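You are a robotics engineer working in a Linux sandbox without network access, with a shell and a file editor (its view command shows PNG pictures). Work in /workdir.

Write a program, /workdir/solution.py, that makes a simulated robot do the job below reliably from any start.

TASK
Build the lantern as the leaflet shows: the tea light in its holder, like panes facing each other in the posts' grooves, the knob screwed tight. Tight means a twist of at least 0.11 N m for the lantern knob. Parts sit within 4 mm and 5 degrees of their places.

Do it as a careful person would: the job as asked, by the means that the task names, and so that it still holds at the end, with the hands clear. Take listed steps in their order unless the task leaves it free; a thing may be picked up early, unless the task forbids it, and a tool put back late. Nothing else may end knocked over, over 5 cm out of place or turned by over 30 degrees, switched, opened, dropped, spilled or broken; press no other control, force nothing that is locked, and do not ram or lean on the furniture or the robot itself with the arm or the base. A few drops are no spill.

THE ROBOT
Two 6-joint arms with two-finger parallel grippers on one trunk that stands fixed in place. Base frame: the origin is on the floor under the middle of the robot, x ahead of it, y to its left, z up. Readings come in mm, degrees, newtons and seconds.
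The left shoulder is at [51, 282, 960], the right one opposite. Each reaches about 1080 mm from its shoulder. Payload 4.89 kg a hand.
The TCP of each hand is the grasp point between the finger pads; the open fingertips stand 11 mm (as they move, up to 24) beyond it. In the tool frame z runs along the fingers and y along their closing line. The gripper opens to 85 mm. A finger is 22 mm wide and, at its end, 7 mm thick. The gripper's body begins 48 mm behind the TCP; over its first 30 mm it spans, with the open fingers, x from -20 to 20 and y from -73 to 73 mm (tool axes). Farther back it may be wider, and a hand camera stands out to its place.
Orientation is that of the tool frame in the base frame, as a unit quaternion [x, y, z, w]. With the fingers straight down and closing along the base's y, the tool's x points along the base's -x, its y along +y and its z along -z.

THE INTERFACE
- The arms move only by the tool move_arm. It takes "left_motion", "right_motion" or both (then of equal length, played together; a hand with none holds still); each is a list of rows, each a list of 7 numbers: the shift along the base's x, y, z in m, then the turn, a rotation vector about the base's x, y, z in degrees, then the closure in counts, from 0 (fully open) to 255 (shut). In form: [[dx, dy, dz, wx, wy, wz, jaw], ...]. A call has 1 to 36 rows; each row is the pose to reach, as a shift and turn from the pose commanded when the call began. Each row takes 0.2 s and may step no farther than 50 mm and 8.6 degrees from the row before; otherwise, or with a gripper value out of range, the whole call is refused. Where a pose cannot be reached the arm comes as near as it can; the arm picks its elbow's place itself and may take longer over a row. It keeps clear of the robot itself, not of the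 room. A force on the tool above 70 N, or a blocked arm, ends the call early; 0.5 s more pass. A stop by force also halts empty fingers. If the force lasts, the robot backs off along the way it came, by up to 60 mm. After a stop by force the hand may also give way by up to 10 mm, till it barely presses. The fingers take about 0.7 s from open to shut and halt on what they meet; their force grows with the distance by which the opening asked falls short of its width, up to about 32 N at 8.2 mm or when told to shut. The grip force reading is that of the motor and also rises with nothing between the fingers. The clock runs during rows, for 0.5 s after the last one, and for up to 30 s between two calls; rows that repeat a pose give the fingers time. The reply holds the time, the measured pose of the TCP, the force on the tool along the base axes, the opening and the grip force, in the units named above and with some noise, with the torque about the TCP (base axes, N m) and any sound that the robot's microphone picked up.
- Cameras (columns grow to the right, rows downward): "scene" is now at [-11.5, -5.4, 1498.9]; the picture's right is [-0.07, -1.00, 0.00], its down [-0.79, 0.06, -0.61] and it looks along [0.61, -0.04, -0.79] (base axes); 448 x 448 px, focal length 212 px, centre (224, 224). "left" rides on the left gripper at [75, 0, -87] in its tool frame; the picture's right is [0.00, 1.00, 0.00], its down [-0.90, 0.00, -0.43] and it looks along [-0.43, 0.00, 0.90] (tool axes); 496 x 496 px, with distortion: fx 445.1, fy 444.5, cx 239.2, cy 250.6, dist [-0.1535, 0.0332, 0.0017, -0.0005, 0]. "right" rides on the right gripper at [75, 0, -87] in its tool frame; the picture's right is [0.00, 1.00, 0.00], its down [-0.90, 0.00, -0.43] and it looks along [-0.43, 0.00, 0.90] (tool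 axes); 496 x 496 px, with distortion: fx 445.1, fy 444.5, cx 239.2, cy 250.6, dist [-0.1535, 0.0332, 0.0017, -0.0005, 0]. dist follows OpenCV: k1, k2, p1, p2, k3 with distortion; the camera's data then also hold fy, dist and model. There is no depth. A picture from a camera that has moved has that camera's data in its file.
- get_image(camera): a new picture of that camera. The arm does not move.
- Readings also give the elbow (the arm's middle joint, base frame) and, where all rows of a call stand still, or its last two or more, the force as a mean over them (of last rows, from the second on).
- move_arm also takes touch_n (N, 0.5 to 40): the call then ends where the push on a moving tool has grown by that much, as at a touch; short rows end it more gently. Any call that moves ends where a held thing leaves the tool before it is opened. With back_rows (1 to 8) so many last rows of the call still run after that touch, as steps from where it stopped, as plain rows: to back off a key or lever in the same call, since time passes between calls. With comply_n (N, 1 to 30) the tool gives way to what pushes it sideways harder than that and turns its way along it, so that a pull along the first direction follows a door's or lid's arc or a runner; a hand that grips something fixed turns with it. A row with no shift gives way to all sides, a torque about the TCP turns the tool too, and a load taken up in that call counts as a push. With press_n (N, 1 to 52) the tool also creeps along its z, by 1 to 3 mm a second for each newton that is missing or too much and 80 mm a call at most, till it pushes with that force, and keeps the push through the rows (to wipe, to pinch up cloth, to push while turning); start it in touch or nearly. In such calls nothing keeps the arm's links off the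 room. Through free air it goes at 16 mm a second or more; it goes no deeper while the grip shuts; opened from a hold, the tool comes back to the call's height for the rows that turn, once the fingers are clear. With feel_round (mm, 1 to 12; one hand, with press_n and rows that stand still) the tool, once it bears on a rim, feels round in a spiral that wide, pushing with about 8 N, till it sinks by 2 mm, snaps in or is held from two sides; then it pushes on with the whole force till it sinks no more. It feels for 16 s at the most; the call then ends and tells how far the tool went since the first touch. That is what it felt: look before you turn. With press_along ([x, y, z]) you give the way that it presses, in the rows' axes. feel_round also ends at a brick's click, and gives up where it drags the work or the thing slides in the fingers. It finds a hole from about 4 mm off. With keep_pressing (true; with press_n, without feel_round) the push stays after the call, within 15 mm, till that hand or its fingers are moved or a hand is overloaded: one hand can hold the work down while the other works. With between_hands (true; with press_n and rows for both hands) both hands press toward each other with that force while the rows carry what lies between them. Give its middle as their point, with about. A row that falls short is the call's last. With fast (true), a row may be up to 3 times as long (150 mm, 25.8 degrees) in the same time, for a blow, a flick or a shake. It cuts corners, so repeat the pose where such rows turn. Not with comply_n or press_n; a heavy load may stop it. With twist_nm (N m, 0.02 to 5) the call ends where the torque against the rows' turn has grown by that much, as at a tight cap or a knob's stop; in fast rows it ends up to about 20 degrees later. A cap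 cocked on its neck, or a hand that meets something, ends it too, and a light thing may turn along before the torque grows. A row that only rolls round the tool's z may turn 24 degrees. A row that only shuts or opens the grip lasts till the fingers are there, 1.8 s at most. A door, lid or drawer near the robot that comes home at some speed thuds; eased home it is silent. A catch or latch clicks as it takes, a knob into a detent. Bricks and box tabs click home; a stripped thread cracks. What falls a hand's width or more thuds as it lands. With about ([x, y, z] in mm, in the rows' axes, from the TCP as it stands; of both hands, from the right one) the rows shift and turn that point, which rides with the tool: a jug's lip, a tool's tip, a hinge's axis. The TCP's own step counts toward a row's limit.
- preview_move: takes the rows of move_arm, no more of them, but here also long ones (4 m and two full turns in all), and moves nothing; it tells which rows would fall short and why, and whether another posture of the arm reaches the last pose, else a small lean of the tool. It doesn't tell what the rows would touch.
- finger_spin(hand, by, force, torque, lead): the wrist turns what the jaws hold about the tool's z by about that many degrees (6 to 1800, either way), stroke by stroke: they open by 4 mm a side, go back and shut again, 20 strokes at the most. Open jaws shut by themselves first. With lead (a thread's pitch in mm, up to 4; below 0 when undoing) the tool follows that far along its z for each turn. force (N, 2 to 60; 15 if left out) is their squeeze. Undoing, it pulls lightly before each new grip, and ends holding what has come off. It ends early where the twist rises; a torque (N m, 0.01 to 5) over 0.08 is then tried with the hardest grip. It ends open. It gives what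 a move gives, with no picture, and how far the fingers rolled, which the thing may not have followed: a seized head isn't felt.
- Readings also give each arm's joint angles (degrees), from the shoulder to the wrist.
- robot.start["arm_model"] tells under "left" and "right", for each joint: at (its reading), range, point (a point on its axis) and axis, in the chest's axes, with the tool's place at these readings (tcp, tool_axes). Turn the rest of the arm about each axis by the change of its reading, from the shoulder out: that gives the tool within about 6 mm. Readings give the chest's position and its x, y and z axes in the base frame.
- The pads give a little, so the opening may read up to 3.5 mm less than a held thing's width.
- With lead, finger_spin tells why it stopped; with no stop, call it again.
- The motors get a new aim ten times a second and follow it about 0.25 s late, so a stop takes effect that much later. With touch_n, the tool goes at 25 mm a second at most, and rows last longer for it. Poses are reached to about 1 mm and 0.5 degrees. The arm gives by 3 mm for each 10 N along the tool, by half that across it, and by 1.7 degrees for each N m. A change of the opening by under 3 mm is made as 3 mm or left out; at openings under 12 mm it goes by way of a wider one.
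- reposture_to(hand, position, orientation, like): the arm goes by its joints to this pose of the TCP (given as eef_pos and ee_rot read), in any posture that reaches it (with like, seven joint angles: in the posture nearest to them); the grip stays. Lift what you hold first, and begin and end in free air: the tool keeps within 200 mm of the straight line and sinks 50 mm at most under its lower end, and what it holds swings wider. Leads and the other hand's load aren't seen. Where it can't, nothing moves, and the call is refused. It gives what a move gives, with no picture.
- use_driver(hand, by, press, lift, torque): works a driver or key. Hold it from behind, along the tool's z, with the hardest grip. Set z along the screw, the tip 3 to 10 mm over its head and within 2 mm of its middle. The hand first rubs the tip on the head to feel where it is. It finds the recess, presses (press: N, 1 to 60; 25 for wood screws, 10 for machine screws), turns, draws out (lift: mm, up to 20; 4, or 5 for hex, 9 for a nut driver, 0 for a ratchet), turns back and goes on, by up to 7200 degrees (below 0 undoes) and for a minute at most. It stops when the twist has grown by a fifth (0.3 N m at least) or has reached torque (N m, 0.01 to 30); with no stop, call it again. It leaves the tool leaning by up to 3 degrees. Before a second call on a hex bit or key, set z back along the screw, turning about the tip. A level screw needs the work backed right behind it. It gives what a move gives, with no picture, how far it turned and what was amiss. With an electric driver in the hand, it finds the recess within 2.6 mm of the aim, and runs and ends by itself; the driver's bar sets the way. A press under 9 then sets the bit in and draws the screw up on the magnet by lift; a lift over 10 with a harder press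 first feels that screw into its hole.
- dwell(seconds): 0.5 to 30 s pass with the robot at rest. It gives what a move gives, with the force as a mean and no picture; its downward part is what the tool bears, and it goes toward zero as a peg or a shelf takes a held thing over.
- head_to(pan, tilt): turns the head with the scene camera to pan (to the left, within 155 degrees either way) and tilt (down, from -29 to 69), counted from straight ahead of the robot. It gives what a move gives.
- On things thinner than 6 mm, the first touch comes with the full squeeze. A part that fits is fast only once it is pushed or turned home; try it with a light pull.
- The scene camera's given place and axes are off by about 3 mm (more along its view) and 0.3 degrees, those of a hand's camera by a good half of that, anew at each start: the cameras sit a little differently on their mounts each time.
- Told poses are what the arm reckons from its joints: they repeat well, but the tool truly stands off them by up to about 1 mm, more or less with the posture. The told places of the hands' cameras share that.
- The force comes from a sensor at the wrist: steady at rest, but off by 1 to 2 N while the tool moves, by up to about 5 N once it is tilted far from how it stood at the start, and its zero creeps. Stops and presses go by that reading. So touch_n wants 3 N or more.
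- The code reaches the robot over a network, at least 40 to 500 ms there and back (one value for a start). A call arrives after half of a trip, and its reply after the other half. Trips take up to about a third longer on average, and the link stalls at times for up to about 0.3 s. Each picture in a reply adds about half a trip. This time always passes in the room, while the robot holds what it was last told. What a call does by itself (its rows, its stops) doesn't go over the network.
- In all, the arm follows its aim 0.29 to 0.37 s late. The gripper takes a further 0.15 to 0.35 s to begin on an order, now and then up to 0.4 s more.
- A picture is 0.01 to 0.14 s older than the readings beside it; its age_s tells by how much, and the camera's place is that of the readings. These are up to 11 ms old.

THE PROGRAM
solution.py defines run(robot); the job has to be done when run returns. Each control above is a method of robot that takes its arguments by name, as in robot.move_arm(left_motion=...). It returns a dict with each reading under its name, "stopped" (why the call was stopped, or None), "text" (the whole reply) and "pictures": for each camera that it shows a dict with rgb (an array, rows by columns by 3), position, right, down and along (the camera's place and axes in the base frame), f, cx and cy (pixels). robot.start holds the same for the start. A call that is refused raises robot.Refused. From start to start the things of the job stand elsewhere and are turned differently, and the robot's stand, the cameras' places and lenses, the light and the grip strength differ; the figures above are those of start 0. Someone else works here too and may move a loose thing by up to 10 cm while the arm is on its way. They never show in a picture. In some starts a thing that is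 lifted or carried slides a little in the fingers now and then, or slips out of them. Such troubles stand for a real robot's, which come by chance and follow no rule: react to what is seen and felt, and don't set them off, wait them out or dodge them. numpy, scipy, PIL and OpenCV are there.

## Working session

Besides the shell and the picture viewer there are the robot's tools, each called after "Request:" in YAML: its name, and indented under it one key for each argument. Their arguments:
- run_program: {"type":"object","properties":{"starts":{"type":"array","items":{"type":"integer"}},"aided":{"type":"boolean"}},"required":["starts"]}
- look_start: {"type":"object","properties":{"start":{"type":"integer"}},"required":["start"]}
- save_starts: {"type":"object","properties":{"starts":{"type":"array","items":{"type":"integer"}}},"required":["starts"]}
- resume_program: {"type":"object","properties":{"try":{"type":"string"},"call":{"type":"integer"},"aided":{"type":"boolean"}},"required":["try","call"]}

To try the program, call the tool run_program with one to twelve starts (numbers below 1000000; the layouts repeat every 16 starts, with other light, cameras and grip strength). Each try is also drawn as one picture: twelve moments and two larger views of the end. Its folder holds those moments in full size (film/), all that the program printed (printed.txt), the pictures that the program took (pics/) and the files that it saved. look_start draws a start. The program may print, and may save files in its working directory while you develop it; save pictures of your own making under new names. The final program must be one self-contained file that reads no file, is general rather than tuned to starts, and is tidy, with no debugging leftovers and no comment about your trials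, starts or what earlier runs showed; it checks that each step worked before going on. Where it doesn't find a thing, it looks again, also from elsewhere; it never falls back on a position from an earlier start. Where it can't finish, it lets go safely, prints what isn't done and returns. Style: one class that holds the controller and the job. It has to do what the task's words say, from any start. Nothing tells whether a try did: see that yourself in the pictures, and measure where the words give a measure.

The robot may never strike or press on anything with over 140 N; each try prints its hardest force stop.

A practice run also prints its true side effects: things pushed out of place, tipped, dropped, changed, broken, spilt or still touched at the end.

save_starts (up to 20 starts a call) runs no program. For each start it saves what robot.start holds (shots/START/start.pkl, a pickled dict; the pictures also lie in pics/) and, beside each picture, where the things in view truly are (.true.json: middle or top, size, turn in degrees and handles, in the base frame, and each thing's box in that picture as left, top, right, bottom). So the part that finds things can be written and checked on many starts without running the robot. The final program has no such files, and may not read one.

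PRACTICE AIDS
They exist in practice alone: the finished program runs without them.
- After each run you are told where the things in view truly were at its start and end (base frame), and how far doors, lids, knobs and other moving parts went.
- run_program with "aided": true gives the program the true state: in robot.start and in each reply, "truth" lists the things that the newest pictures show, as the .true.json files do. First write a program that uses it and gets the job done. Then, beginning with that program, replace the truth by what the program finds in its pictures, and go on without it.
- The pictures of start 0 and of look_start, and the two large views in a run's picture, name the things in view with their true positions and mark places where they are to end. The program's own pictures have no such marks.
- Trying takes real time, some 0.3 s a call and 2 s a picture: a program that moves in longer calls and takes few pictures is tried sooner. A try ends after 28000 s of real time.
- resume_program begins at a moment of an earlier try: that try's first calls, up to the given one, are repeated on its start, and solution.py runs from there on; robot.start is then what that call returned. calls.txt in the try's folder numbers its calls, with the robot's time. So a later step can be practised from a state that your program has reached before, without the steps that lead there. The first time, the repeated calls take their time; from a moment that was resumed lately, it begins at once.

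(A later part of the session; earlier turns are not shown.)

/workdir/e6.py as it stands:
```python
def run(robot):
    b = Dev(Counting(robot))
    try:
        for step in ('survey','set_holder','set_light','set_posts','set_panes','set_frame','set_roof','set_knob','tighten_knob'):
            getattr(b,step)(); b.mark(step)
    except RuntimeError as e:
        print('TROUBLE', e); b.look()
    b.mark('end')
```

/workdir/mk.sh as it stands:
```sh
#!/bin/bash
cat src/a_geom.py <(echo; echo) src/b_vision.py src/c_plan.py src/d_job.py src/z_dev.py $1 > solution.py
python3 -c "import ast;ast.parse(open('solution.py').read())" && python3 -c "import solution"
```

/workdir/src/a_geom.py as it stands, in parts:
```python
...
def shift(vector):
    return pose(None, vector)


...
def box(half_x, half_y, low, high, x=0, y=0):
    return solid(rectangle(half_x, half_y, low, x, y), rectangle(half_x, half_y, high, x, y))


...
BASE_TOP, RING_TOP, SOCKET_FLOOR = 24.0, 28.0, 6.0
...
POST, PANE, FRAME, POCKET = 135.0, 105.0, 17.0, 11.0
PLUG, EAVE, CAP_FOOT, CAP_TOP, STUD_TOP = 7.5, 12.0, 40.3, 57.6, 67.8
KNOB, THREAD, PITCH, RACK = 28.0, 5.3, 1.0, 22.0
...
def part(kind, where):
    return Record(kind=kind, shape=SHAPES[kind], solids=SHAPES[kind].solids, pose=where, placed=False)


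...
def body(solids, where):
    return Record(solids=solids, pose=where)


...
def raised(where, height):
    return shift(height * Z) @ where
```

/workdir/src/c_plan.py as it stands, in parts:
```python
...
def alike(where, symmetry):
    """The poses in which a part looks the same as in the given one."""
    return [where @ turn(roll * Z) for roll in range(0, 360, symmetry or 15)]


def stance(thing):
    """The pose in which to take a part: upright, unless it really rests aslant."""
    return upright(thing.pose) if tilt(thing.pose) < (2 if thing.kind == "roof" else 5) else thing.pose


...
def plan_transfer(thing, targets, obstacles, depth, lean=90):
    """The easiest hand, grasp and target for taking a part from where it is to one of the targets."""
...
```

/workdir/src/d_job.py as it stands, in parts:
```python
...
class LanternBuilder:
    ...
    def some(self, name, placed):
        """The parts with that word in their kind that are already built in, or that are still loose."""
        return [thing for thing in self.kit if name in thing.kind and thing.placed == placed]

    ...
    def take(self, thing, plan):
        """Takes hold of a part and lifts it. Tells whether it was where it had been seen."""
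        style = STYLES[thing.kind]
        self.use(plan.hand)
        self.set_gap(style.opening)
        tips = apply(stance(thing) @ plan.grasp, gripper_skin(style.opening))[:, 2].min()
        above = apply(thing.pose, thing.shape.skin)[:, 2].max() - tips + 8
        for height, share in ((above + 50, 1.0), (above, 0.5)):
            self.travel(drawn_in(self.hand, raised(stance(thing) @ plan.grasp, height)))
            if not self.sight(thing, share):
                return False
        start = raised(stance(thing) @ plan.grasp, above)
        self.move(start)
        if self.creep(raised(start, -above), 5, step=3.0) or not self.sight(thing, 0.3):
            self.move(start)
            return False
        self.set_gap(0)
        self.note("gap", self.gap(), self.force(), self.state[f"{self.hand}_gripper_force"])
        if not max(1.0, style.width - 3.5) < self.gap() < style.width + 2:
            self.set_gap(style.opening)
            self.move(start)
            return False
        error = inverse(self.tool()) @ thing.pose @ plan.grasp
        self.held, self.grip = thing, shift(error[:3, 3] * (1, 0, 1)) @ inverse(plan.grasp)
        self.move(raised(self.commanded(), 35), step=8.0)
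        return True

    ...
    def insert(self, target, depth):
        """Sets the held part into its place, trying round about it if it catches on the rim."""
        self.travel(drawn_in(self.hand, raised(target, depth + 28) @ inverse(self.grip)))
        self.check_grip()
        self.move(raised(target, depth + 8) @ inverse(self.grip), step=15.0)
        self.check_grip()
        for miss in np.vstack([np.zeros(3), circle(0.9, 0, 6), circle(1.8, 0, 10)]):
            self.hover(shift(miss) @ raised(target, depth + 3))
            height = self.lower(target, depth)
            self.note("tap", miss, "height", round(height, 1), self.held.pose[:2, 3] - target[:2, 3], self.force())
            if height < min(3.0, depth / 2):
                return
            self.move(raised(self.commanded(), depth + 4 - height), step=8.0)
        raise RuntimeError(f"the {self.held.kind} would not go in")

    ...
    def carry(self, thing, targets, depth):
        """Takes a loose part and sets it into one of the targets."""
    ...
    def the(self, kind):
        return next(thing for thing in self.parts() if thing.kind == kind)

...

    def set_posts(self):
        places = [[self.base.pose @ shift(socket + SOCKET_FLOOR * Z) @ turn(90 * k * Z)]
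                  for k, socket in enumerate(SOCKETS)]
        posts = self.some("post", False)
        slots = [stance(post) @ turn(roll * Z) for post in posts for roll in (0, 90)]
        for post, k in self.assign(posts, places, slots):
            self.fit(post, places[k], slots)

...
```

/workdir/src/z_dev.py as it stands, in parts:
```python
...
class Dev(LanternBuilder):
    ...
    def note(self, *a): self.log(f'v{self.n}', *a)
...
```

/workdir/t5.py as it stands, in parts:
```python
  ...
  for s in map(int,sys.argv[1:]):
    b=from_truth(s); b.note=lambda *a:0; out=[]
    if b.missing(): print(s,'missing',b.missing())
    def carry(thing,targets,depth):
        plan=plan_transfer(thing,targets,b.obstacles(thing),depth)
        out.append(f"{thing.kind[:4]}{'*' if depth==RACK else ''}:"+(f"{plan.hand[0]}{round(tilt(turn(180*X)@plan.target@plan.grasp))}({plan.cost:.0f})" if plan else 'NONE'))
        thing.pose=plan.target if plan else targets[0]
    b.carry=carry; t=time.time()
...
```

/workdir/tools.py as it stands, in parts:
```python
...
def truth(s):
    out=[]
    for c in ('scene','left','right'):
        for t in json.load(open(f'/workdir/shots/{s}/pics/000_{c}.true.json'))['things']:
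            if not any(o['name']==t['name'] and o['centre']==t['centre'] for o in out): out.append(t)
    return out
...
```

```bash
cd /workdir && cat tools.py | head -60; ls shots; python3 - <<'E'
from tools import *
for s in range(16):
    try:
        T=truth(s)
    except Exception as e:
        print(s,e); continue
    b=[t for t in T if t['name']=='lantern base'][0]['centre']
    out=[]
    for n in ('lantern knob','lantern roof','lantern top frame','tea light holder','battery tea light'):
        k=[t for t in T if t['name']==n]
        out.append(n.split()[-1]+str(np.round(np.array(k[0]['centre'])-[b[0],b[1],0]).astype(int).tolist()) if k else n+' none')
    print(s,np.round(b[:2]),' '.join(out))
E
```

```text
import json, pickle, numpy as np, cv2
def load(s): return pickle.load(open(f'/workdir/shots/{s}/start.pkl','rb'))
def truth(s):
    out=[]
    for c in ('scene','left','right'):
        for t in json.load(open(f'/workdir/shots/{s}/pics/000_{c}.true.json'))['things']:
            if not any(o['name']==t['name'] and o['centre']==t['centre'] for o in out): out.append(t)
    return out
def save(name,rgb): cv2.imwrite(name,cv2.cvtColor(np.ascontiguousarray(rgb),cv2.COLOR_RGB2BGR))
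def up(im,k): return cv2.resize(im,None,fx=k,fy=k,interpolation=cv2.INTER_CUBIC)
def grid(ims,n):
    h=max(i.shape[0] for i in ims); w=max(i.shape[1] for i in ims)
    rows=(len(ims)+n-1)//n
    G=np.zeros((rows*h,n*w,3),np.uint8)
    for k,i in enumerate(ims):
        if i.ndim==2: i=np.dstack([i]*3)
        G[(k//n)*h:(k//n)*h+i.shape[0],(k%n)*w:(k%n)*w+i.shape[1]]=i
    return G
def cam_axes(p):
    R=np.array([p['right'],p['down'],p['along']],float)
    U,_,V=np.linalg.svd(R); return U@V
def project(p,P):
    P=np.asarray(P,float); c=(P-np.array(p['position']))@cam_axes(p).T
    x=c[...,0]/c[...,2]; y=c[...,1]/c[...,2]
    k=p.get('dist',[0]*5); r2=x*x+y*y; g=1+k[0]*r2+k[1]*r2*r2+k[4]*r2**3
    xd=x*g+2*k[2]*x*y+k[3]*(r2+2*x*x); yd=y*g+k[2]*(r2+2*y*y)+2*k[3]*x*y
    return np.stack([p['f']*xd+p['cx'],p.get('fy',p['f'])*yd+p['cy']],-1)
def ray(p,uv):
    K=np.array([[p['f'],0,p['cx']],[0,p.get('fy',p['f']),p['cy']],[0,0,1.]])
    n=cv2.undistortPointsIter(np.array(uv,float).reshape(-1,1,2),K,np.array(p.get('dist',[0]*5),float),None,None,(3,50,1e-9)).reshape(-1,2)
    d=np.c_[n,np.ones(len(n))]@cam_axes(p); return d/np.linalg.norm(d,axis=1)[:,None]
def onz(p,uv,z):
    d=ray(p,uv); o=np.array(p['position']); return o+d*((z-o[2])/d[:,2])[:,None]
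def tri(obs):
    A=np.zeros((3,3)); b=np.zeros(3)
    for p,uv in obs:
        d=ray(p,uv)[0]; M=np.eye(3)-np.outer(d,d); A+=M; b+=M@np.array(p['position'])
    return np.linalg.solve(A,b)
def ortho(p,c,z,half,res,ticks=10):
    n=int(2*half/res); t=(np.arange(n)+.5)*res-half
    X,Y=np.meshgrid(c[0]-t,c[1]-t,indexing='ij')
    uv=project(p,np.stack([X,Y,np.full_like(X,z)],-1)).astype(np.float32)
    im=cv2.remap(p['rgb'],uv[...,0],uv[...,1],cv2.INTER_CUBIC)
    if ticks:
        for v in np.arange(-(half//ticks)*ticks,half,ticks):
            k=int((v+half)/res)
            for w in np.arange(-(half//ticks)*ticks,half,ticks):
                cv2.circle(im,(k,int((w+half)/res)),1 if (v or w) else 3,(255,255,0),-1)
    return im
def xp(run,n):
    import glob
    return pickle.load(open(glob.glob(f'/workdir/runs/{run}*/x{n:02d}*.pkl')[0],'rb'))
from scipy.spatial.transform import Rotation as Rot
np.set_printoptions(suppress=True,precision=2,linewidth=170)
def plane_view(p,o,ax,ay,rx,ry,res,tick=10):
    u=np.arange(rx[0],rx[1],res)+res/2; v=np.arange(ry[0],ry[1],res)+res/2
    U,V=np.meshgrid(u,v)
    uv=project(p,o+U[...,None]*ax+V[...,None]*ay).astype(np.float32)
    im=cv2.remap(p['rgb'],uv[...,0],uv[...,1],cv2.INTER_CUBIC)
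    im=(255*(im/255.)**.6).astype(np.uint8)
0
1
10
11
12
13
14
15
2
3
4
5
6
7
8
9
0 [ 730. -100.] knob[121, -64, 783] roof[176, -203, 802] frame[-73, -255, 777] holder[36, 112, 776] light[15, -135, 790]
1 [ 830. -200.] knob[145, -149, 783] roof[95, -255, 803] frame[-73, -255, 777] holder[-65, -135, 776] light[15, -135, 790]
2 [ 780. -100.] knob[144, -96, 783] roof[95, -255, 803] frame[-73, -255, 777] holder[-65, -135, 776] light[15, -135, 790]
3 [ 730. -150.] knob[107, 22, 783] roof[204, -259, 799] frame[-73, -255, 777] holder[-15, 110, 776] light[15, -135, 790]
4 [680.   0.] knob[206, -145, 774] roof[170, -322, 803] frame[-73, -255, 777] holder[-65, -135, 776] light[-136, 86, 790]
5 [ 680. -100.] knob[181, -136, 774] roof[95, -255, 803] frame[-73, -255, 777] holder[-65, -135, 776] light[-115, 107, 790]
6 [ 780. -100.] knob[196, -146, 774] roof[178, -321, 802] frame[-73, -255, 777] holder[-65, -135, 776] light[15, -135, 790]
7 [780.   0.] knob[159, 2, 783] roof[167, -208, 803] frame[-73, -255, 777] holder[-125, 53, 776] light[23, 107, 790]
8 [ 830. -150.] knob[102, 73, 783] roof[160, -251, 803] frame[-73, -255, 777] holder[-134, 48, 776] light[15, -135, 790]
9 [680. -50.] knob[119, 7, 783] roof[189, -197, 800] frame[-73, -255, 777] holder[-20, 110, 776] light[15, -135, 790]
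10 [780. -50.] knob[130, -84, 783] roof[95, -255, 803] frame[-73, -255, 777] holder[-65, -135, 776] light[-141, 45, 790]
11 [ 730. -100.] lantern knob none roof[167, -300, 803] frame[-73, -255, 777] holder[-65, -135, 776] light[-104, 54, 790]
12 [ 730. -100.] knob[192, -135, 774] roof[95, -255, 803] frame[-73, -255, 777] holder[-65, -135, 776] light[15, -135, 790]
13 [780.   0.] knob[146, -65, 783] roof[181, -244, 802] frame[-73, -255, 777] holder[-65, -135, 776] light[83, 111, 790]
14 [ 730. -100.] knob[128, -25, 783] roof[235, -240, 794] frame[-73, -255, 777] holder[-131, 57, 776] light[15, -135, 790]
15 [ 730. -100.] knob[149, -25, 783] roof[165, -192, 803] frame[-73, -255, 777] holder[-112, 81, 776] light[15, -135, 790]
```

```bash
cd /workdir && python3 - <<'E'
import re
p='src/d_job.py'; s=open(p).read()
s=s.replace('''    def set_posts(self):
''','''    def bring_knob_near(self):
        """Moves the knob to where another part stood, if the built lantern would bar the way to it."""
        knob = self.the("knob")
        roof = part("roof", raised(self.base.pose, SOCKET_FLOOR + POST - POCKET + FRAME - PLUG))
        obstacles = self.obstacles(knob) + [roof, body([box(66, 66, 0, SOCKET_FLOOR + POST)], self.base.pose)]

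        def cost(where):
            plan = plan_transfer(part("knob", where), alike(raised(roof.pose, CAP_TOP + THREAD), 0), obstacles, 5)
            return plan.cost if plan else 1000

        spot = min((thing.home for thing in self.some("", True)), key=cost)
        self.note("knob cost", cost(knob.pose), cost(spot))
        if cost(knob.pose) > cost(spot) + 45:
            self.carry(knob, alike(spot, 0), 0)

    def set_posts(self):
''')
s=s.replace('''        self.held, self.grip = thing, shift(error''','''        thing.home = stance(thing)
        self.held, self.grip = thing, shift(error''')
s=s.replace("if height < min(3.0, depth / 2):","if height < (min(3.0, depth / 2) or 3.0):")
open(p,'w').write(s)
p='t5.py'; s=open(p).read()
s=s.replace("thing.pose=plan.target if","thing.home=thing.pose; thing.pose=plan.target if").replace("'set_light',","'set_light','bring_knob_near',").replace("b.note=lambda *a:0","b.note=lambda *a: a[0]=='knob cost' and print(a)")
open(p,'w').write(s)
p='e6.py'; s=open(p).read()
s=s.replace("'set_light',","'set_light','bring_knob_near',")
open(p,'w').write(s)
E
nproc; for s in 0 1 2 3 4 5 6 7 8 9 10 12 13 14 15; do echo $s; done | xargs -P 4 -n1 python3 t5.py
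```

```text
2
('knob cost', np.float64(9.182919815060977), np.float64(1.9623898709845198))
2 29 hold:r0(5) ligh:r0(0) post:r0(12) post:r0(12) post:r0(1) post:l0(1) blue:r16(31) red :l8(19) red :l16(35) blue:l0(16) fram:r0(13) roof:r0(1) knob:r0(9)
('knob cost', np.float64(15.358058594634286), np.float64(6.113495712594744))
0 30 hold:r0(8) ligh:r0(0) post:r0(4) post:r0(6) post:r0(1) post:l0(1) blue:r0(13) red :l0(10) red :l8(22) blue:l0(8) fram:r0(13) roof:r0(5) knob:r8(15)
('knob cost', np.float64(36.97922964434165), np.float64(6.371939155167082))
3 35 hold:r0(9) ligh:r0(0) post:r0(4) post:r0(4) post:r0(1) post:l0(1) blue:r0(9) red :l0(14) red :r0(20) blue:l0(13) fram:r0(13) roof:r0(9) knob:r16(37)
('knob cost', np.float64(5.443063369084822), np.float64(0.4210215508187073))
4 19 hold:r0(5) ligh:l0(0) post:l0(5) post:l0(4) post:r0(4) post:l0(1) blue:l0(5) red :l0(5) red :l0(5) blue:l0(5) fram:r0(13) roof:r0(1) knob:r0(5)
('knob cost', np.float64(0.25934080101276524), np.float64(1.8677673554509955))
5 29 hold:r0(5) ligh:r0(13) post:r0(4) post:r0(4) post:r0(1) post:l0(1) red :l0(14) blue:r0(6) blue:l0(5) red :l0(4) fram:r0(13) roof:r0(1) knob:r0(0)
('knob cost', np.float64(17.365181875603373), np.float64(1.9623898709845198))
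6 28 hold:r0(5) ligh:r0(0) post:r0(12) post:r0(12) post:r0(1) post:l0(1) blue:r16(31) red :l8(19) red :l16(35) blue:l0(16) fram:r0(13) roof:r0(12) knob:r8(17)
('knob cost', np.float64(20.394875682489662), np.float64(4.501210666303494))
1 70 hold:r0(5) ligh:r0(0) post:r0(11) post:r8(19) post:r0(4) post:r0(5) blue:r8(23) blue:l32(58) red :l32(51) red *:l40(56) red :r8(32) fram:r0(13) roof:r0(6) knob:r8(15)
('knob cost', np.float64(45.26363880902629), np.float64(9.541640838487687))
7 32 hold:l0(5) ligh:l0(3) post:r0(19) post:l0(10) post:l0(5) post:l0(1) blue:l8(24) red :l0(8) red :l8(21) blue:l0(5) fram:r0(16) roof:r8(16) knob:l24(45)
('knob cost', np.float64(27.351483429640712), np.float64(6.032470576262609))
9 30 hold:r0(9) ligh:r0(0) post:r0(4) post:r0(7) post:l0(2) post:l0(1) red :l0(9) blue:l0(5) blue:l0(9) red :l0(5) fram:r0(13) roof:r0(1) knob:r16(27)
('knob cost', np.float64(13.26006287931537), np.float64(3.741438695877949))
10 29 hold:r0(5) ligh:r0(0) post:r0(10) post:l0(14) post:l0(9) post:l0(1) red :l24(37) blue:l0(12) blue:l8(24) red :l0(10) fram:r0(16) roof:r0(2) knob:r0(13)
('knob cost', np.float64(7.101249054634441), np.float64(1.8452600842545341))
12 22 hold:r0(5) ligh:r0(0) post:r0(4) post:r0(6) post:r0(1) post:l0(1) blue:r0(13) red :l0(10) red :l8(22) blue:l0(8) fram:r0(13) roof:r0(1) knob:r0(7)
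('knob cost', np.float64(19.57349335449315), np.float64(8.79140640303044))
13 27 hold:r0(5) ligh:l0(7) post:r0(19) post:l0(10) post:l0(5) post:l0(1) blue:l8(24) red :l0(8) red :l8(21) blue:l0(5) fram:r0(16) roof:r8(18) knob:r8(20)
('knob cost', np.float64(20.58384083098431), np.float64(4.910406105246461))
14 27 hold:r0(5) ligh:r0(0) post:r0(4) post:r0(6) post:r0(1) post:l0(1) blue:r0(13) red :l0(10) red :l8(22) blue:l0(8) fram:r0(13) roof:r8(22) knob:r8(21)
('knob cost', 1000, np.float64(8.204278513250722))
8 68 hold:r0(5) ligh:r0(0) knob:r8(18) post:r8(16) post:r8(17) post:r0(1) post:l0(12) blue:r24(49) red :l40(62) red :l32(56) blue:l24(45) fram:r0(16) roof:r8(19) knob:r8(8)
('knob cost', np.float64(7.813461649194282), np.float64(6.113495712594744))
15 23 hold:r0(5) ligh:r0(0) post:r0(4) post:r0(6) post:r0(1) post:l0(1) blue:r0(13) red :l0(10) red :l8(22) blue:l0(8) fram:r0(13) roof:r0(3) knob:r0(8)
```

```bash
cd /workdir && ./mk.sh e6.py
```

```text
(no output)
```

Request:
run_program:
  starts: [48,49,50,51,52,53,54,55,56,57,58,59]

```text
start 48: the program ran to its end; ended at 895 s after 380 calls; force stops 0; side effects: none; picture: runs/013_start48/film.png
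truly, at the start (base frame, mm): tea light holder middle [766.0, 12.0, 776.0], turned -65.0 degrees; battery tea light middle [745.0, -235.0, 790.0], turned -90.0 degrees; lantern post middle [655.0, 55.0, 836.0], turned 0.0 degrees; lantern post middle [655.0, 110.0, 836.0], turned -90.0 degrees; lantern post middle [655.0, 165.0, 836.0], turned 180.0 degrees; lantern post middle [655.0, 220.0, 836.0], turned -90.0 degrees; berry pane middle [766.0, 235.0, 821.0], turned -90.0 degrees; blue flower pane middle [766.0, 100.0, 821.0], turned -90.0 degrees; berry pane middle [826.0, 100.0, 821.0], turned -90.0 degrees; blue flower pane middle [826.0, 235.0, 821.0], turned -90.0 degrees; lantern top frame middle [657.0, -355.0, 777.0], turned -90.0 degrees; lantern roof middle [906.0, -303.0, 802.0], turned -30.0 degrees; lantern knob middle [851.0, -164.0, 783.0], turned -115.0 degrees; lantern base middle [730.0, -100.0, 783.0], turned -90.0 degrees; lantern work board middle [735.0, -100.0, 775.0], turned -90.0 degrees
truly, at the end (base frame, mm): tea light holder middle [729.0, -100.0, 800.0], turned -111.0 degrees; battery tea light middle [729.0, -101.0, 817.0], turned -91.0 degrees; lantern post middle [679.0, -149.0, 842.0], turned -2.0 degrees; lantern post middle [781.0, -51.0, 842.0], turned 178.0 degrees; lantern post middle [779.0, -151.0, 842.0], turned 88.0 degrees; lantern post middle [681.0, -50.0, 842.0], turned -91.0 degrees; berry pane middle [731.0, -50.0, 845.0], turned -1.0 degrees; blue flower pane middle [780.0, -100.0, 845.0], turned -91.0 degrees; berry pane middle [728.0, -150.0, 845.0], turned -1.0 degrees; blue flower pane middle [680.0, -99.0, 845.0], turned -91.0 degrees; lantern top frame middle [730.0, -100.0, 908.0], turned -91.0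 degrees; lantern roof middle [730.0, -100.0, 943.0], turned -2.0 degrees
truly, parts that move: drying box door turns from 0 (shut) to 110 (open) degrees: 0 at the start, 0 to 0 on the way, 0 at the end
2  0.03  0.12 -0.31] foot [-0.44  1.13 -0.02] offset [ 0.04 -0.01 -0.01]
[610] v89 grip 0.97 [ 0.08 -0.43 -0.11 -0.15 -0.04  0.12] foot [ 0.03 -0.28 -0.11] offset [ 0.31 -0.    0.03]
[610] v89 grip 0.97 [ 0.07 -0.4  -0.1  -0.13 -0.05  0.11] foot [ 0.02 -0.26 -0.1 ] offset [ 0.31 -0.    0.03]
[612] v89 hover [-0.31  0.01  0.01] [ 0.08  0.08 -0.14]
[617] v89 tap [0. 0. 0.] height -0.7 [0.35 0.14] [-0.5  0.2  0.9]
[620] v90 placed roof 0.92 [-0.29  0.05 -0.88  0.03 -0.34 -0.18]
[620] == mark set_roof calls 326 real 816
[620] v90 plan knob right 15 [ 853.73 -166.4   802.92 -179.98    7.35  -60.  ] [ 730.7   -99.4   971.14    0.06    0.08 -105.31]
[631] v91 sight knob 0.95 [-1.04  0.52 -0.44  0.3   0.33 -0.  ]
[632] v92 sight knob 0.98 [-0.31  0.49 -0.16  0.46  0.26  0.  ]
[636] v93 sight knob 0.96 [ 0.09  0.32 -0.06  0.03  0.03  0.  ]
[638] v93 gap 27.5 [-0.3  1.   0.7] 35.7
[647] v94 grip 0.92 [-0.96  0.74  0.47 -0.1  -0.66 -0.02] foot [-1.27  0.79  0.5 ] offset [-0.12  0.04 -0.23]
[647] v94 grip 0.9 [-1.04  0.8   0.59  0.15 -0.66 -0.16] foot [-1.35  0.73  0.62] offset [-0.12  0.04 -0.23]
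[649] v95 grip 0.91 [-0.03 -0.22 -0.    0.28  0.08 -0.08] foot [ 0.01 -0.36 -0.  ] offset [ 0.06  0.02 -0.  ]
[649] v95 grip 0.91 [ 0.08 -0.22 -0.16  0.31  0.02 -0.15] foot [ 0.1  -0.37 -0.16] offset [ 0.06  0.02 -0.  ]
[651] v95 hover [-0.38 -0.17  0.18] [-0.28  0.05  0.12]
[654] v95 tap [0. 0. 0.] height 3.9 [-0.28 -0.17] [-1.1  1.   0.8]
[656] v95 hover [ 0.02 -0.37 -0.02] [-0.28  0.05  0.12]
[661] v95 tap [0.9 0.  0. ] height 0.1 [ 0.98 -0.5 ] [-0.8  0.8  0.7]
[664] v96 placed knob 0.59 [ 0.06  0.45 -0.1   0.34  0.15 -0.63]
[664] == mark set_knob calls 351 real 869
[667] v97 sight knob 0.89 [ 0.14  0.45 -0.02  0.27  0.11  0.  ]
[714] v98 spin 540.0 None 3.8 [730.78 -98.63 908.39  -0.2    0.07  88.74]
[760] v99 spin 540.0 None 2.5 [731.37 -98.38 908.38  -0.22  -0.02  88.67]
[807] v100 spin 540.0 None 0.9 [731.52 -98.28 908.64  -0.22   0.07  88.95]
[854] v101 spin 540.0 None -0.6 [731.21 -98.26 908.64  -0.26  -0.03  88.91]
   !! 372 the twist at the wrist rose to the torque asked for []
[871] v102 spin 12.0 the twist at the wrist rose to the torque asked for -0.3 [731.59 -98.98 908.52  -0.07   0.08  88.92]
   !! 376 the twist at the wrist rose to the torque asked for []
[889] v103 spin 1.0 the twist at the wrist rose to the torque asked for -0.6 [730.91 -99.68 908.42  -0.05   0.08  88.47]
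[895] == mark tighten_knob calls 380 real 1179
[895] == mark end calls 380 real 1179

start 49: the program ran to its end; ended at 612 s after 339 calls; force stops 0; side effects: lantern pane0 is still touched; picture: runs/013_start49/film.png
truly, at the start (base frame, mm): tea light holder middle [765.0, -335.0, 776.0], turned -90.0 degrees; battery tea light middle [845.0, -335.0, 790.0], turned -90.0 degrees; lantern post middle [755.0, -45.0, 836.0], turned 0.0 degrees; lantern post middle [755.0, 10.0, 836.0], turned -90.0 degrees; lantern post middle [755.0, 65.0, 836.0], turned 180.0 degrees; lantern post middle [755.0, 120.0, 836.0], turned -90.0 degrees; berry pane middle [866.0, 135.0, 821.0], turned -90.0 degrees; blue flower pane middle [866.0, 0.0, 821.0], turned -90.0 degrees; berry pane middle [926.0, 0.0, 821.0], turned -90.0 degrees; blue flower pane middle [926.0, 135.0, 821.0], turned -90.0 degrees; lantern top frame middle [757.0, -455.0, 777.0], turned -90.0 degrees; lantern roof middle [925.0, -455.0, 803.0], turned -90.0 degrees; lantern knob middle [975.0, -349.0, 783.0], turned -122.0 degrees; lantern base middle [830.0, -200.0, 783.0], turned -90.0 degrees; lantern work board middle [835.0, -200.0, 775.0], turned -90.0 degrees
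truly, at the end (base frame, mm): tea light holder middle [829.0, -200.0, 800.0], turned -90.0 degrees; battery tea light middle [829.0, -200.0, 817.0], turned -90.0 degrees; lantern post middle [780.0, -250.0, 842.0], turned 0.0 degrees; lantern post middle [879.0, -150.0, 842.0], turned -180.0 degrees; lantern post middle [880.0, -250.0, 842.0], turned 90.0 degrees; lantern post middle [780.0, -150.0, 842.0], turned -90.0 degrees; berry pane middle [819.0, -152.0, 980.0], turned 0.0 degrees; blue flower pane middle [879.0, -199.0, 845.0], turned -90.0 degrees; berry pane middle [927.0, 0.0, 821.0], turned -90.0 degrees; blue flower pane middle [927.0, 135.0, 821.0], turned -90.0 degrees; lantern top frame middle [757.0, -455.0, 777.0], turned -90.0 degrees; lantern roof middle [925.0, -455.0, 803.0], turned -90.0 degrees; lantern knob middle [975.0, -349.0, 783.0], turned -122.0 degrees; lantern base middle [830.0, -200.0, 783.0], turned -90.0 degrees; lantern work board middle [835.0, -200.0, 775.0], turned -90.0 degrees; lantern leaflet middle [1135.0, -150.0, 893.0], turned -94.0 degrees
truly, parts that move: drying box door turns from 0 (shut) to 110 (open) degrees: 0 at the start, 0 to 0 on the way, 0 at the end
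  0.13  0.  ]
[495] v70 hover [-0.66 -0.05  0.25] [-0.3   0.13  0.  ]
[496] v70 hover [ 0.14 -0.15 -0.25] [-0.3   0.13  0.  ]
[501] v70 tap [-0.9  0.   0. ] height 86.2 [-0.56  0.53] [ 1.8 -1.   1.1]
[504] v70 hover [-0.43 -0.68  0.05] [0.17 0.02 0.01]
[505] v70 hover [-0.33  0.12 -0.05] [0.17 0.02 0.01]
[510] v70 tap [-0.45 -0.78  0.  ] height 86.1 [-0.18 -0.48] [ 1.2 -0.3  0.8]
[513] v70 hover [-0.71 -0.17  0.75] [-0.3   0.13  0.  ]
[514] v70 hover [-0.01 -0.07  0.25] [-0.3   0.13  0.  ]
[519] v70 tap [ 0.45 -0.78  0.  ] height 85.3 [ 0.74 -0.57] [ 2.  -0.8  1.6]
[522] v70 hover [-0.76 -0.97  0.15] [-0.19  0.13  0.03]
[523] v70 hover [-0.66 -0.35  0.15] [-0.3   0.13  0.  ]
[524] v70 hover [ 0.44 -0.27 -0.35] [-0.19  0.13  0.03]
[525] v70 hover [ 0.24 -0.17  0.15] [-0.19  0.13  0.03]
[531] v70 tap [1.8 0.  0. ] height 84.2 [2.04 0.53] [ 1.5 -0.6  2.5]
[533] v70 hover [-0.33 -0.22  0.65] [0.17 0.02 0.01]
[539] v70 tap [1.46 1.06 0.  ] height 84.9 [1.16 1.14] [ 1.8 -0.7  1.8]
[542] v70 hover [0.8  0.43 0.84] [ 0.17 -0.12  0.01]
[543] v70 hover [-0.2  -0.37  0.34] [ 0.17 -0.12  0.01]
[548] v70 tap [0.56 1.71 0.  ] height 85.6 [0.76 1.74] [ 1.3 -0.1  1.4]
[551] v70 hover [-0.52 -0.66 -0.06] [-0.3   0.02  0.  ]
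[552] v70 hover [-0.12  0.44 -0.26] [-0.3   0.02  0.  ]
[557] v70 tap [-0.56  1.71  0.  ] height 85.8 [-0.07  2.25] [ 1.4 -0.7  1.2]
[560] v70 hover [-0.28 -0.22 -0.36] [ 0.17 -0.12  0.01]
[565] v70 tap [-1.46  1.06  0.  ] height 86.8 [-1.24  1.14] [ 1.1 -0.3  1.2]
[568] v70 hover [-0.24 -0.76  0.44] [ 0.17 -0.12  0.01]
[569] v70 hover [-0.04  0.34 -0.36] [ 0.17 -0.12  0.01]
[574] v70 tap [-1.8  0.   0. ] height 86.9 [-1.44  0.64] [ 1.7 -0.6  1.9]
[577] v70 hover [-1.12 -1.29  0.14] [-0.3   0.02  0.  ]
[578] v70 hover [0.28 0.21 0.14] [-0.3   0.02  0.  ]
[583] v70 tap [-1.46 -1.06  0.  ] height 85.9 [-0.77 -0.75] [ 1.7 -0.1  1.3]
[586] v70 hover [-0.99  0.43 -0.06] [ 0.28 -0.12  0.04]
[587] v70 hover [ 0.11 -0.87 -0.56] [ 0.28 -0.12  0.04]
[588] v70 hover [0.41 0.23 0.34] [ 0.28 -0.12  0.04]
[593] v70 tap [-0.56 -1.71  0.  ] height 86.2 [-0.54 -1.38] [ 2.1 -0.4  1.5]
[596] v70 hover [-0.62 -0.86  0.28] [-0.19  0.49  0.03]
[597] v70 hover [-0.32  0.34 -0.02] [-0.19  0.49  0.03]
[602] v70 tap [ 0.56 -1.71  0.  ] height 84.4 [ 0.59 -1.79] [2.  0.1 1.6]
[605] v70 hover [ 0.19 -0.03  0.22] [-0.27 -0.23 -0.11]
[611] v70 tap [ 1.46 -1.06  0.  ] height 84.9 [ 1.95 -0.31] [ 1.7 -0.8  0.8]
TROUBLE the red pane would not go in
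[612] == mark end calls 339 real 856

start 50: the program ran to its end; ended at 593 s after 355 calls; force stops 0; side effects: none; picture: runs/013_start50/film.png
truly, at the start (base frame, mm): tea light holder middle [715.0, -235.0, 776.0], turned -90.0 degrees; battery tea light middle [795.0, -235.0, 790.0], turned -90.0 degrees; lantern post middle [705.0, 55.0, 836.0], turned 0.0 degrees; lantern post middle [705.0, 110.0, 836.0], turned -90.0 degrees; lantern post middle [705.0, 165.0, 836.0], turned 180.0 degrees; lantern post middle [705.0, 220.0, 836.0], turned -90.0 degrees; berry pane middle [816.0, 235.0, 821.0], turned -90.0 degrees; blue flower pane middle [816.0, 100.0, 821.0], turned -90.0 degrees; berry pane middle [876.0, 100.0, 821.0], turned -90.0 degrees; blue flower pane middle [876.0, 235.0, 821.0], turned -90.0 degrees; lantern top frame middle [707.0, -355.0, 777.0], turned -90.0 degrees; lantern roof middle [875.0, -355.0, 803.0], turned -90.0 degrees; lantern knob middle [924.0, -196.0, 783.0], turned 143.0 degrees; lantern base middle [780.0, -100.0, 783.0], turned -90.0 degrees
truly, at the end (base frame, mm): tea light holder middle [780.0, -99.0, 800.0], turned -90.0 degrees; battery tea light middle [780.0, -100.0, 817.0], turned -90.0 degrees; lantern post middle [731.0, -150.0, 842.0], turned 0.0 degrees; lantern post middle [830.0, -50.0, 842.0], turned -179.0 degrees; lantern post middle [831.0, -150.0, 842.0], turned 90.0 degrees; lantern post middle [730.0, -50.0, 842.0], turned -90.0 degrees; berry pane middle [780.0, -50.0, 845.0], turned 0.0 degrees; blue flower pane middle [831.0, -99.0, 845.0], turned -90.0 degrees; berry pane middle [780.0, -149.0, 845.0], turned 0.0 degrees; blue flower pane middle [731.0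, -100.0, 845.0], turned -90.0 degrees; lantern top frame middle [780.0, -99.0, 908.0], turned -90.0 degrees; lantern roof middle [877.0, -355.0, 803.0], turned -89.0 degrees; lantern knob middle [924.0, -196.0, 783.0], turned 143.0 degrees; drying box door middle [1151.0, -376.0, 887.0], turned to 0.0 degrees (shut 0.0, open 110.0); lantern base middle [780.0, -100.0, 783.0], turned -90.0 degrees; lantern work board middle [785.0, -100.0, 775.0], turned -90.0 degrees
truly, parts that move: drying box door turns from 0 (shut) to 110 (open) degrees: 0 at the start, 0 to 0 on the way, 0 at the end
.87 [ 0.21 -0.68  0.05 -0.03  0.   -0.03]
[520] v75 gap 2.7 [0.4 0.1 0.3] 24.7
[525] v76 grip 0.99 [ 0.24  0.74  0.25  0.01  0.3  -0.03] foot [0.71 0.72 0.26] offset [-0.26 -0.06 -0.02]
[525] v76 grip 0.88 [ 0.45  0.71  3.21 -0.01  2.75 -0.  ] foot [4.8  0.72 3.18] offset [-0.26 -0.06 -0.02]
[527] v77 grip 0.98 [ 0.12 -0.06  0.04 -0.02  0.65  0.02] foot [ 1.16 -0.03  0.04] offset [ 0.   -0.01 -0.2 ]
[527] v77 grip 0.96 [-0.11 -0.07  0.82 -0.    0.8   0.02] foot [ 1.16 -0.06  0.83] offset [ 0.   -0.01 -0.2 ]
[528] v77 hover [-0.12  0.03 -0.61] [ 0.06  0.23 -0.04]
[540] v77 tap [0. 0. 0.] height 0.1 [0.48 0.53] [ 0.6 -0.1  1.1]
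[543] v78 placed blue pane 0.99 [ 0.39 -0.23  0.06  0.25  0.03  0.06]
[543] == mark set_panes calls 321 real 820
[543] v78 plan frame right 12 [ 707.23 -303.12  794.08 -179.37   -0.25  179.68] [ 780.22 -100.49  898.69   -0.08    0.09   -0.2 ]
[554] v79 sight frame 0.97 [-0.11 -0.9   0.53  0.15 -0.65 -0.05]
[555] v80 sight frame 0.98 [-0.02  0.21  0.07  0.24  0.53  0.17]
[559] v81 sight frame 0.94 [ 0.04 -0.07  0.02  0.21 -0.16 -0.04]
[561] v81 gap 28.1 [0.2 0.5 0.8] 29.5
[566] v82 grip 0.93 [-0.02  0.78 -0.24 -0.02 -0.26  0.15] foot [ 0.04  0.78 -0.23] offset [ 0.11  0.25 -0.08]
[566] v82 grip 0.87 [-0.25  0.79 -0.1   0.18  1.03  0.04] foot [ 0.09  0.73 -0.26] offset [ 0.11  0.25 -0.08]
[567] v83 grip 0.95 [-0.03  0.09  0.08  0.16  0.02  0.02] foot [-0.02  0.04 -0.07] offset [ 0.2   0.26 -0.02]
[567] v83 grip 0.9 [-0.2   0.13  0.62  0.06  0.52 -0.01] foot [-0.06  0.11  0.57] offset [ 0.2   0.26 -0.02]
[569] v83 hover [-0.33 -0.41 -0.73] [ 0.05 -0.21 -0.08]
[570] v83 hover [-0.28  0.19 -0.63] [ 0.05 -0.1  -0.08]
[575] v83 tap [0. 0. 0.] height 1.9 [0.22 0.49] [0.6 0.4 1.4]
[578] v84 placed frame 0.95 [-0.08  0.52  1.6  -0.02  0.15  0.  ]
[578] == mark set_frame calls 343 real 858
[578] v84 plan roof right 1 [ 875.04 -355.62  833.11 -179.73   -0.11  179.69] [780.14 -99.96 909.79  -0.1    0.23  -0.2 ]
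[582] v85 sight roof 0.94 [ 0.19 -0.11  0.85  0.29 -0.08  0.09]
[584] v86 sight roof 0.92 [-0.08 -0.01 -0.21  0.1  -0.12  0.03]
[588] v87 sight roof 0.92 [ 0.16  0.12  0.13 -0.15 -0.07  0.03]
[590] v87 gap 35.9 [0.7 0.9 0.6] 29.6
   !! 354 stopped in row 5 (right hand): the held thing left the tool; the commanded pose is now the measured one ['heard: thud']
TROUBLE the right hand did not get through (stopped in row 5 (right hand): the held thing left the tool; the commanded pose is now the measured one)
[593] == mark end calls 355 real 875

start 51: the program ran to its end; ended at 671 s after 416 calls; force stops 0; side effects: lantern knob is still touched; picture: runs/013_start51/film.png
truly, at the start (base frame, mm): tea light holder middle [715.0, -40.0, 776.0], turned 136.0 degrees; battery tea light middle [745.0, -285.0, 790.0], turned -90.0 degrees; lantern post middle [655.0, 5.0, 836.0], turned 0.0 degrees; lantern post middle [655.0, 60.0, 836.0], turned -90.0 degrees; lantern post middle [655.0, 115.0, 836.0], turned 180.0 degrees; lantern post middle [655.0, 170.0, 836.0], turned -90.0 degrees; berry pane middle [766.0, 185.0, 821.0], turned -90.0 degrees; blue flower pane middle [766.0, 50.0, 821.0], turned -90.0 degrees; berry pane middle [826.0, 50.0, 821.0], turned -90.0 degrees; blue flower pane middle [826.0, 185.0, 821.0], turned -90.0 degrees; lantern top frame middle [657.0, -405.0, 777.0], turned -90.0 degrees; lantern roof middle [934.0, -410.0, 799.0], turned 46.0 degrees; lantern knob middle [837.0, -128.0, 783.0], turned -146.0 degrees; lantern base middle [730.0, -150.0, 783.0], turned -90.0 degrees; lantern work board middle [735.0, -150.0, 775.0], turned -90.0 degrees; 34 mm flat brush middle [778.0, 552.0, 774.0], turned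 -155.0 degrees
truly, at the end (base frame, mm): tea light holder middle [730.0, -150.0, 800.0], turned 60.0 degrees; battery tea light middle [731.0, -150.0, 817.0], turned -75.0 degrees; lantern post middle [681.0, -200.0, 842.0], turned 0.0 degrees; lantern post middle [780.0, -100.0, 842.0], turned -180.0 degrees; lantern post middle [780.0, -200.0, 842.0], turned 90.0 degrees; lantern post middle [681.0, -100.0, 842.0], turned -90.0 degrees; berry pane middle [730.0, -100.0, 845.0], turned 0.0 degrees; blue flower pane middle [781.0, -150.0, 845.0], turned -90.0 degrees; berry pane middle [731.0, -200.0, 845.0], turned 0.0 degrees; blue flower pane middle [681.0, -149.0, 845.0], turned -90.0 degrees; lantern top frame middle [730.0, -149.0, 908.0], turned -90.0 degrees; lantern roof middle [731.0, -149.0, 943.0], turned 90.0 degrees; lantern knob middle [837.0, -129.0, 818.0], turned -145.0 degrees; lantern base middle [731.0, -150.0, 783.0], turned -90.0 degrees; lantern work board middle [735.0, -150.0, 775.0], turned -90.0 degrees; lantern leaflet middle [1047.0, -14.0, 893.0], turned -93.0 degrees
truly, parts that move: drying box door turns from 0 (shut) to 110 (open) degrees: 0 at the start, 0 to 0 on the way, 0 at the end
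   -0.13]
[598] v79 sight frame 0.94 [-0.75 -0.12 -0.63  0.67 -0.04 -0.02]
[599] v80 sight frame 0.9 [ 0.22 -0.09  0.4   0.03 -0.03  0.04]
[603] v81 sight frame 0.91 [-0.08  0.16  0.05 -0.02 -0.11 -0.03]
[605] v81 gap 27.9 [ 0.  -0.7 -0.5] 34.6
[610] v82 grip 0.91 [ 0.24 -0.4  -0.46  0.01  0.44  0.31] foot [ 0.67 -0.4  -0.48] offset [ 0.05 -0.11  0.14]
[610] v82 grip 0.91 [ 0.24 -0.4  -0.48  0.04  0.43  0.32] foot [ 0.67 -0.41 -0.53] offset [ 0.05 -0.11  0.14]
[611] v83 grip 0.95 [ 0.11 -0.06  0.09 -0.07 -0.1   0.01] foot [ 0.08 -0.04  0.15] offset [ 0.21 -0.08  0.01]
[611] v83 grip 0.95 [ 0.11 -0.05  0.11  0.07 -0.11  0.01] foot [ 0.08 -0.07  0.05] offset [ 0.21 -0.08  0.01]
[613] v83 hover [ 1.56  0.07 -0.65] [ 0.42 -0.63  0.04]
[614] v83 hover [ 0.36  0.07 -0.35] [ 0.42 -0.63  0.04]
[618] v83 tap [0. 0. 0.] height 0.9 [-0.2   0.37] [ 0.  -0.7  0.1]
[621] v84 placed frame 0.93 [-0.05  0.62  1.04 -0.11 -0.    0.04]
[621] == mark set_frame calls 383 real 934
[621] v84 plan roof right 20 [ 936.42 -408.52  828.48 -175.36    3.58  135.6 ] [ 730.02 -149.45  909.35    0.06    0.13   89.91]
[626] v85 sight roof 0.98 [-0.72  0.41  1.07  0.16 -0.13  0.19]
[628] v86 sight roof 0.95 [ 0.15  0.26  0.11 -0.22 -0.11  0.01]
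[632] v87 sight roof 0.95 [-0.09 -0.12 -0.12  0.07  0.11 -0.07]
[634] v87 gap 35.9 [0.  0.1 0.2] 34.2
[639] v88 grip 0.87 [ 0.19 -0.33  0.11 -0.09  0.5   0.27] foot [ 0.69 -0.21  0.04] offset [-0.26  0.29 -0.07]
[639] v88 grip 0.87 [ 0.19 -0.33  0.11 -0.09  0.51  0.27] foot [ 0.69 -0.21  0.05] offset [-0.26  0.29 -0.07]
[641] v89 grip 0.86 [-0.03  0.3  -0.23  0.03 -0.06 -0.02] foot [-0.09  0.27 -0.22] offset [ 0.22 -0.05  0.03]
[641] v89 grip 0.86 [-0.03  0.3  -0.23  0.03 -0.06 -0.02] foot [-0.09  0.27 -0.22] offset [ 0.22 -0.05  0.03]
[642] v89 hover [ 0.71 -0.03 -0.  ] [-0.24 -0.11 -0.07]
[643] v89 hover [ 0.11 -0.03 -0.7 ] [-0.24 -0.11 -0.07]
[648] v89 tap [0. 0. 0.] height -0.4 [ 0.21 -0.13] [-0.4  0.1 -1.7]
[651] v90 placed roof 0.91 [-0.45 -0.32 -0.83 -0.07 -0.23 -0.11]
[651] == mark set_roof calls 404 real 972
[651] v90 plan knob right 38 [ 842.57 -129.39  802.95  179.49   16.1   -15.14] [ 730.34 -149.9   971.42   -0.09    0.06 -150.19]
[663] v91 sight knob 0.93 [-0.81 -0.7  -0.58  0.18  0.53  0.  ]
[664] v92 sight knob 0.93 [ 0.03  0.24 -0.19  0.2  -0.36  0.  ]
[668] v93 sight knob 0.93 [-0.53  0.14  0.01 -0.05  0.12  0.  ]
[669] v93 gap 27.5 [ 0.3 -0.4  1.1] 34.9
TROUBLE there is no free way for the hand
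[671] == mark end calls 416 real 993

start 52: the program ran to its end; ended at 793 s after 361 calls; force stops 0; side effects: lantern frame is still touched; picture: runs/013_start52/film.png
truly, at the start (base frame, mm): tea light holder middle [615.0, -135.0, 776.0], turned -90.0 degrees; battery tea light middle [544.0, 86.0, 790.0], turned -80.0 degrees; lantern post middle [605.0, 155.0, 836.0], turned 0.0 degrees; lantern post middle [605.0, 210.0, 836.0], turned -90.0 degrees; lantern post middle [605.0, 265.0, 836.0], turned 180.0 degrees; lantern post middle [605.0, 320.0, 836.0], turned -90.0 degrees; berry pane middle [716.0, 335.0, 821.0], turned -90.0 degrees; blue flower pane middle [716.0, 200.0, 821.0], turned -90.0 degrees; berry pane middle [776.0, 200.0, 821.0], turned -90.0 degrees; blue flower pane middle [776.0, 335.0, 821.0], turned -90.0 degrees; lantern top frame middle [607.0, -255.0, 777.0], turned -90.0 degrees; lantern roof middle [850.0, -322.0, 803.0], turned 83.0 degrees; lantern knob middle [886.0, -145.0, 774.0], turned -61.0 degrees; lantern base middle [680.0, 0.0, 783.0], turned -90.0 degrees; lantern work board middle [685.0, 0.0, 775.0], turned -90.0 degrees; 34 mm flat brush middle [728.0, 702.0, 774.0], turned -155.0 degrees
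truly, at the end (base frame, mm): tea light holder middle [680.0, 0.0, 800.0], turned -90.0 degrees; battery tea light middle [679.0, 0.0, 817.0], turned -80.0 degrees; lantern post middle [630.0, -50.0, 842.0], turned 0.0 degrees; lantern post middle [630.0, 50.0, 842.0], turned -90.0 degrees; lantern post middle [730.0, -50.0, 842.0], turned 90.0 degrees; lantern post middle [730.0, 50.0, 842.0], turned 180.0 degrees; berry pane middle [630.0, 0.0, 845.0], turned -90.0 degrees; blue flower pane middle [679.0, 50.0, 845.0], turned 0.0 degrees; berry pane middle [730.0, 0.0, 845.0], turned -90.0 degrees; blue flower pane middle [680.0, -50.0, 845.0], turned -180.0 degrees; lantern top frame middle [681.0, 0.0, 914.0], turned -90.0 degrees; lantern roof middle [850.0, -322.0, 803.0], turned 83.0 degrees; lantern base middle [680.0, 0.0, 783.0], turned -90.0 degrees; lantern work board middle [685.0, 0.0, 775.0], turned -90.0 degrees; lantern leaflet middle [993.0, 137.0, 893.0], turned -89.0 degrees
truly, parts that move: drying box door turns from 0 (shut) to 110 (open) degrees: 0 at the start, 0 to 0 on the way, 0 at the end
9 0.  0. ] height 3.8 [ 0.89 -0.44] [ 0.2 -0.1  1.9]
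[675] v83 hover [ 0.44 -0.06 -0.62] [ 0.55 -0.02  0.07]
[680] v83 tap [0.45 0.78 0.  ] height 3.7 [0.89 0.72] [-0.3 -1.   1.2]
[684] v83 hover [-0.36  0.79 -0.72] [ 0.66 -0.02  0.07]
[685] v83 hover [-0.16 -0.05 -0.73] [ 0.78 -0.02  0.07]
[690] v83 tap [-0.45  0.78  0.  ] height 3.6 [-0.01  0.06] [ 0.  -0.3  1. ]
[694] v83 hover [-0.11  0.32 -0.82] [ 0.55 -0.02  0.07]
[699] v83 tap [-0.9  0.   0. ] height 3.7 [-0.81  0.17] [ 0.9 -0.6  2.3]
[702] v83 hover [-0.26  0.6  -0.92] [ 0.55 -0.02  0.07]
[704] v83 hover [-0.26 -0.2  -0.12] [ 0.55 -0.02  0.07]
[709] v83 tap [-0.45 -0.78  0.  ] height 3.6 [-0.31 -0.74] [ 0.8 -0.4  1.7]
[713] v83 hover [-0.57 -0.65 -0.22] [ 0.44 -0.02 -0.39]
[714] v83 hover [-0.67  0.25 -0.02] [ 0.44 -0.02 -0.39]
[716] v83 hover [ 0.13  0.25 -0.42] [ 0.44 -0.02 -0.39]
[721] v83 tap [ 0.45 -0.78  0.  ] height 3.7 [ 0.68 -1.24] [0.3 0.3 1.1]
[724] v83 hover [-0.01  0.67 -0.22] [ 0.44 -0.02  0.07]
[726] v83 hover [-0.11  0.27 -0.32] [ 0.44 -0.02  0.07]
[731] v83 tap [1.8 0.  0. ] height 3.7 [1.69 0.16] [1.  0.3 1.1]
[734] v83 hover [ 0.23  0.46 -1.02] [ 0.55 -0.02 -0.05]
[736] v83 hover [-0.47 -0.04 -0.02] [ 0.55 -0.02 -0.05]
[739] v83 tap [1.46 1.06 0.  ] height 9.6 [1.19 0.22] [ 0.5 -0.6  0.9]
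[742] v83 hover [-0.07  0.46 -0.32] [ 0.44 -0.02  0.07]
[745] v83 tap [0.56 1.71 0.  ] height 9.4 [0.49 1.46] [ 0.7 -0.1  1.6]
[748] v83 hover [0.04 0.41 0.28] [ 0.32 -0.02  0.07]
[751] v83 tap [-0.56  1.71  0.  ] height 9.6 [-0.21  2.06] [1.  0.5 2.1]
[754] v83 hover [ 0.04  0.42 -1.02] [ 0.66 -0.02  0.07]
[757] v83 tap [-1.46  1.06  0.  ] height 9.2 [-1.51  0.42] [ 0.1 -0.3  2. ]
[760] v83 hover [-0.02  0.82 -0.62] [ 0.55 -0.02 -0.39]
[761] v83 hover [-0.22  0.22  0.18] [ 0.55 -0.02 -0.39]
[765] v83 tap [-1.8  0.   0. ] height 9.4 [-1.62 -0.09] [1.1 0.1 2.2]
[768] v83 hover [ 0.05  0.83 -0.92] [ 0.66 -0.02  0.18]
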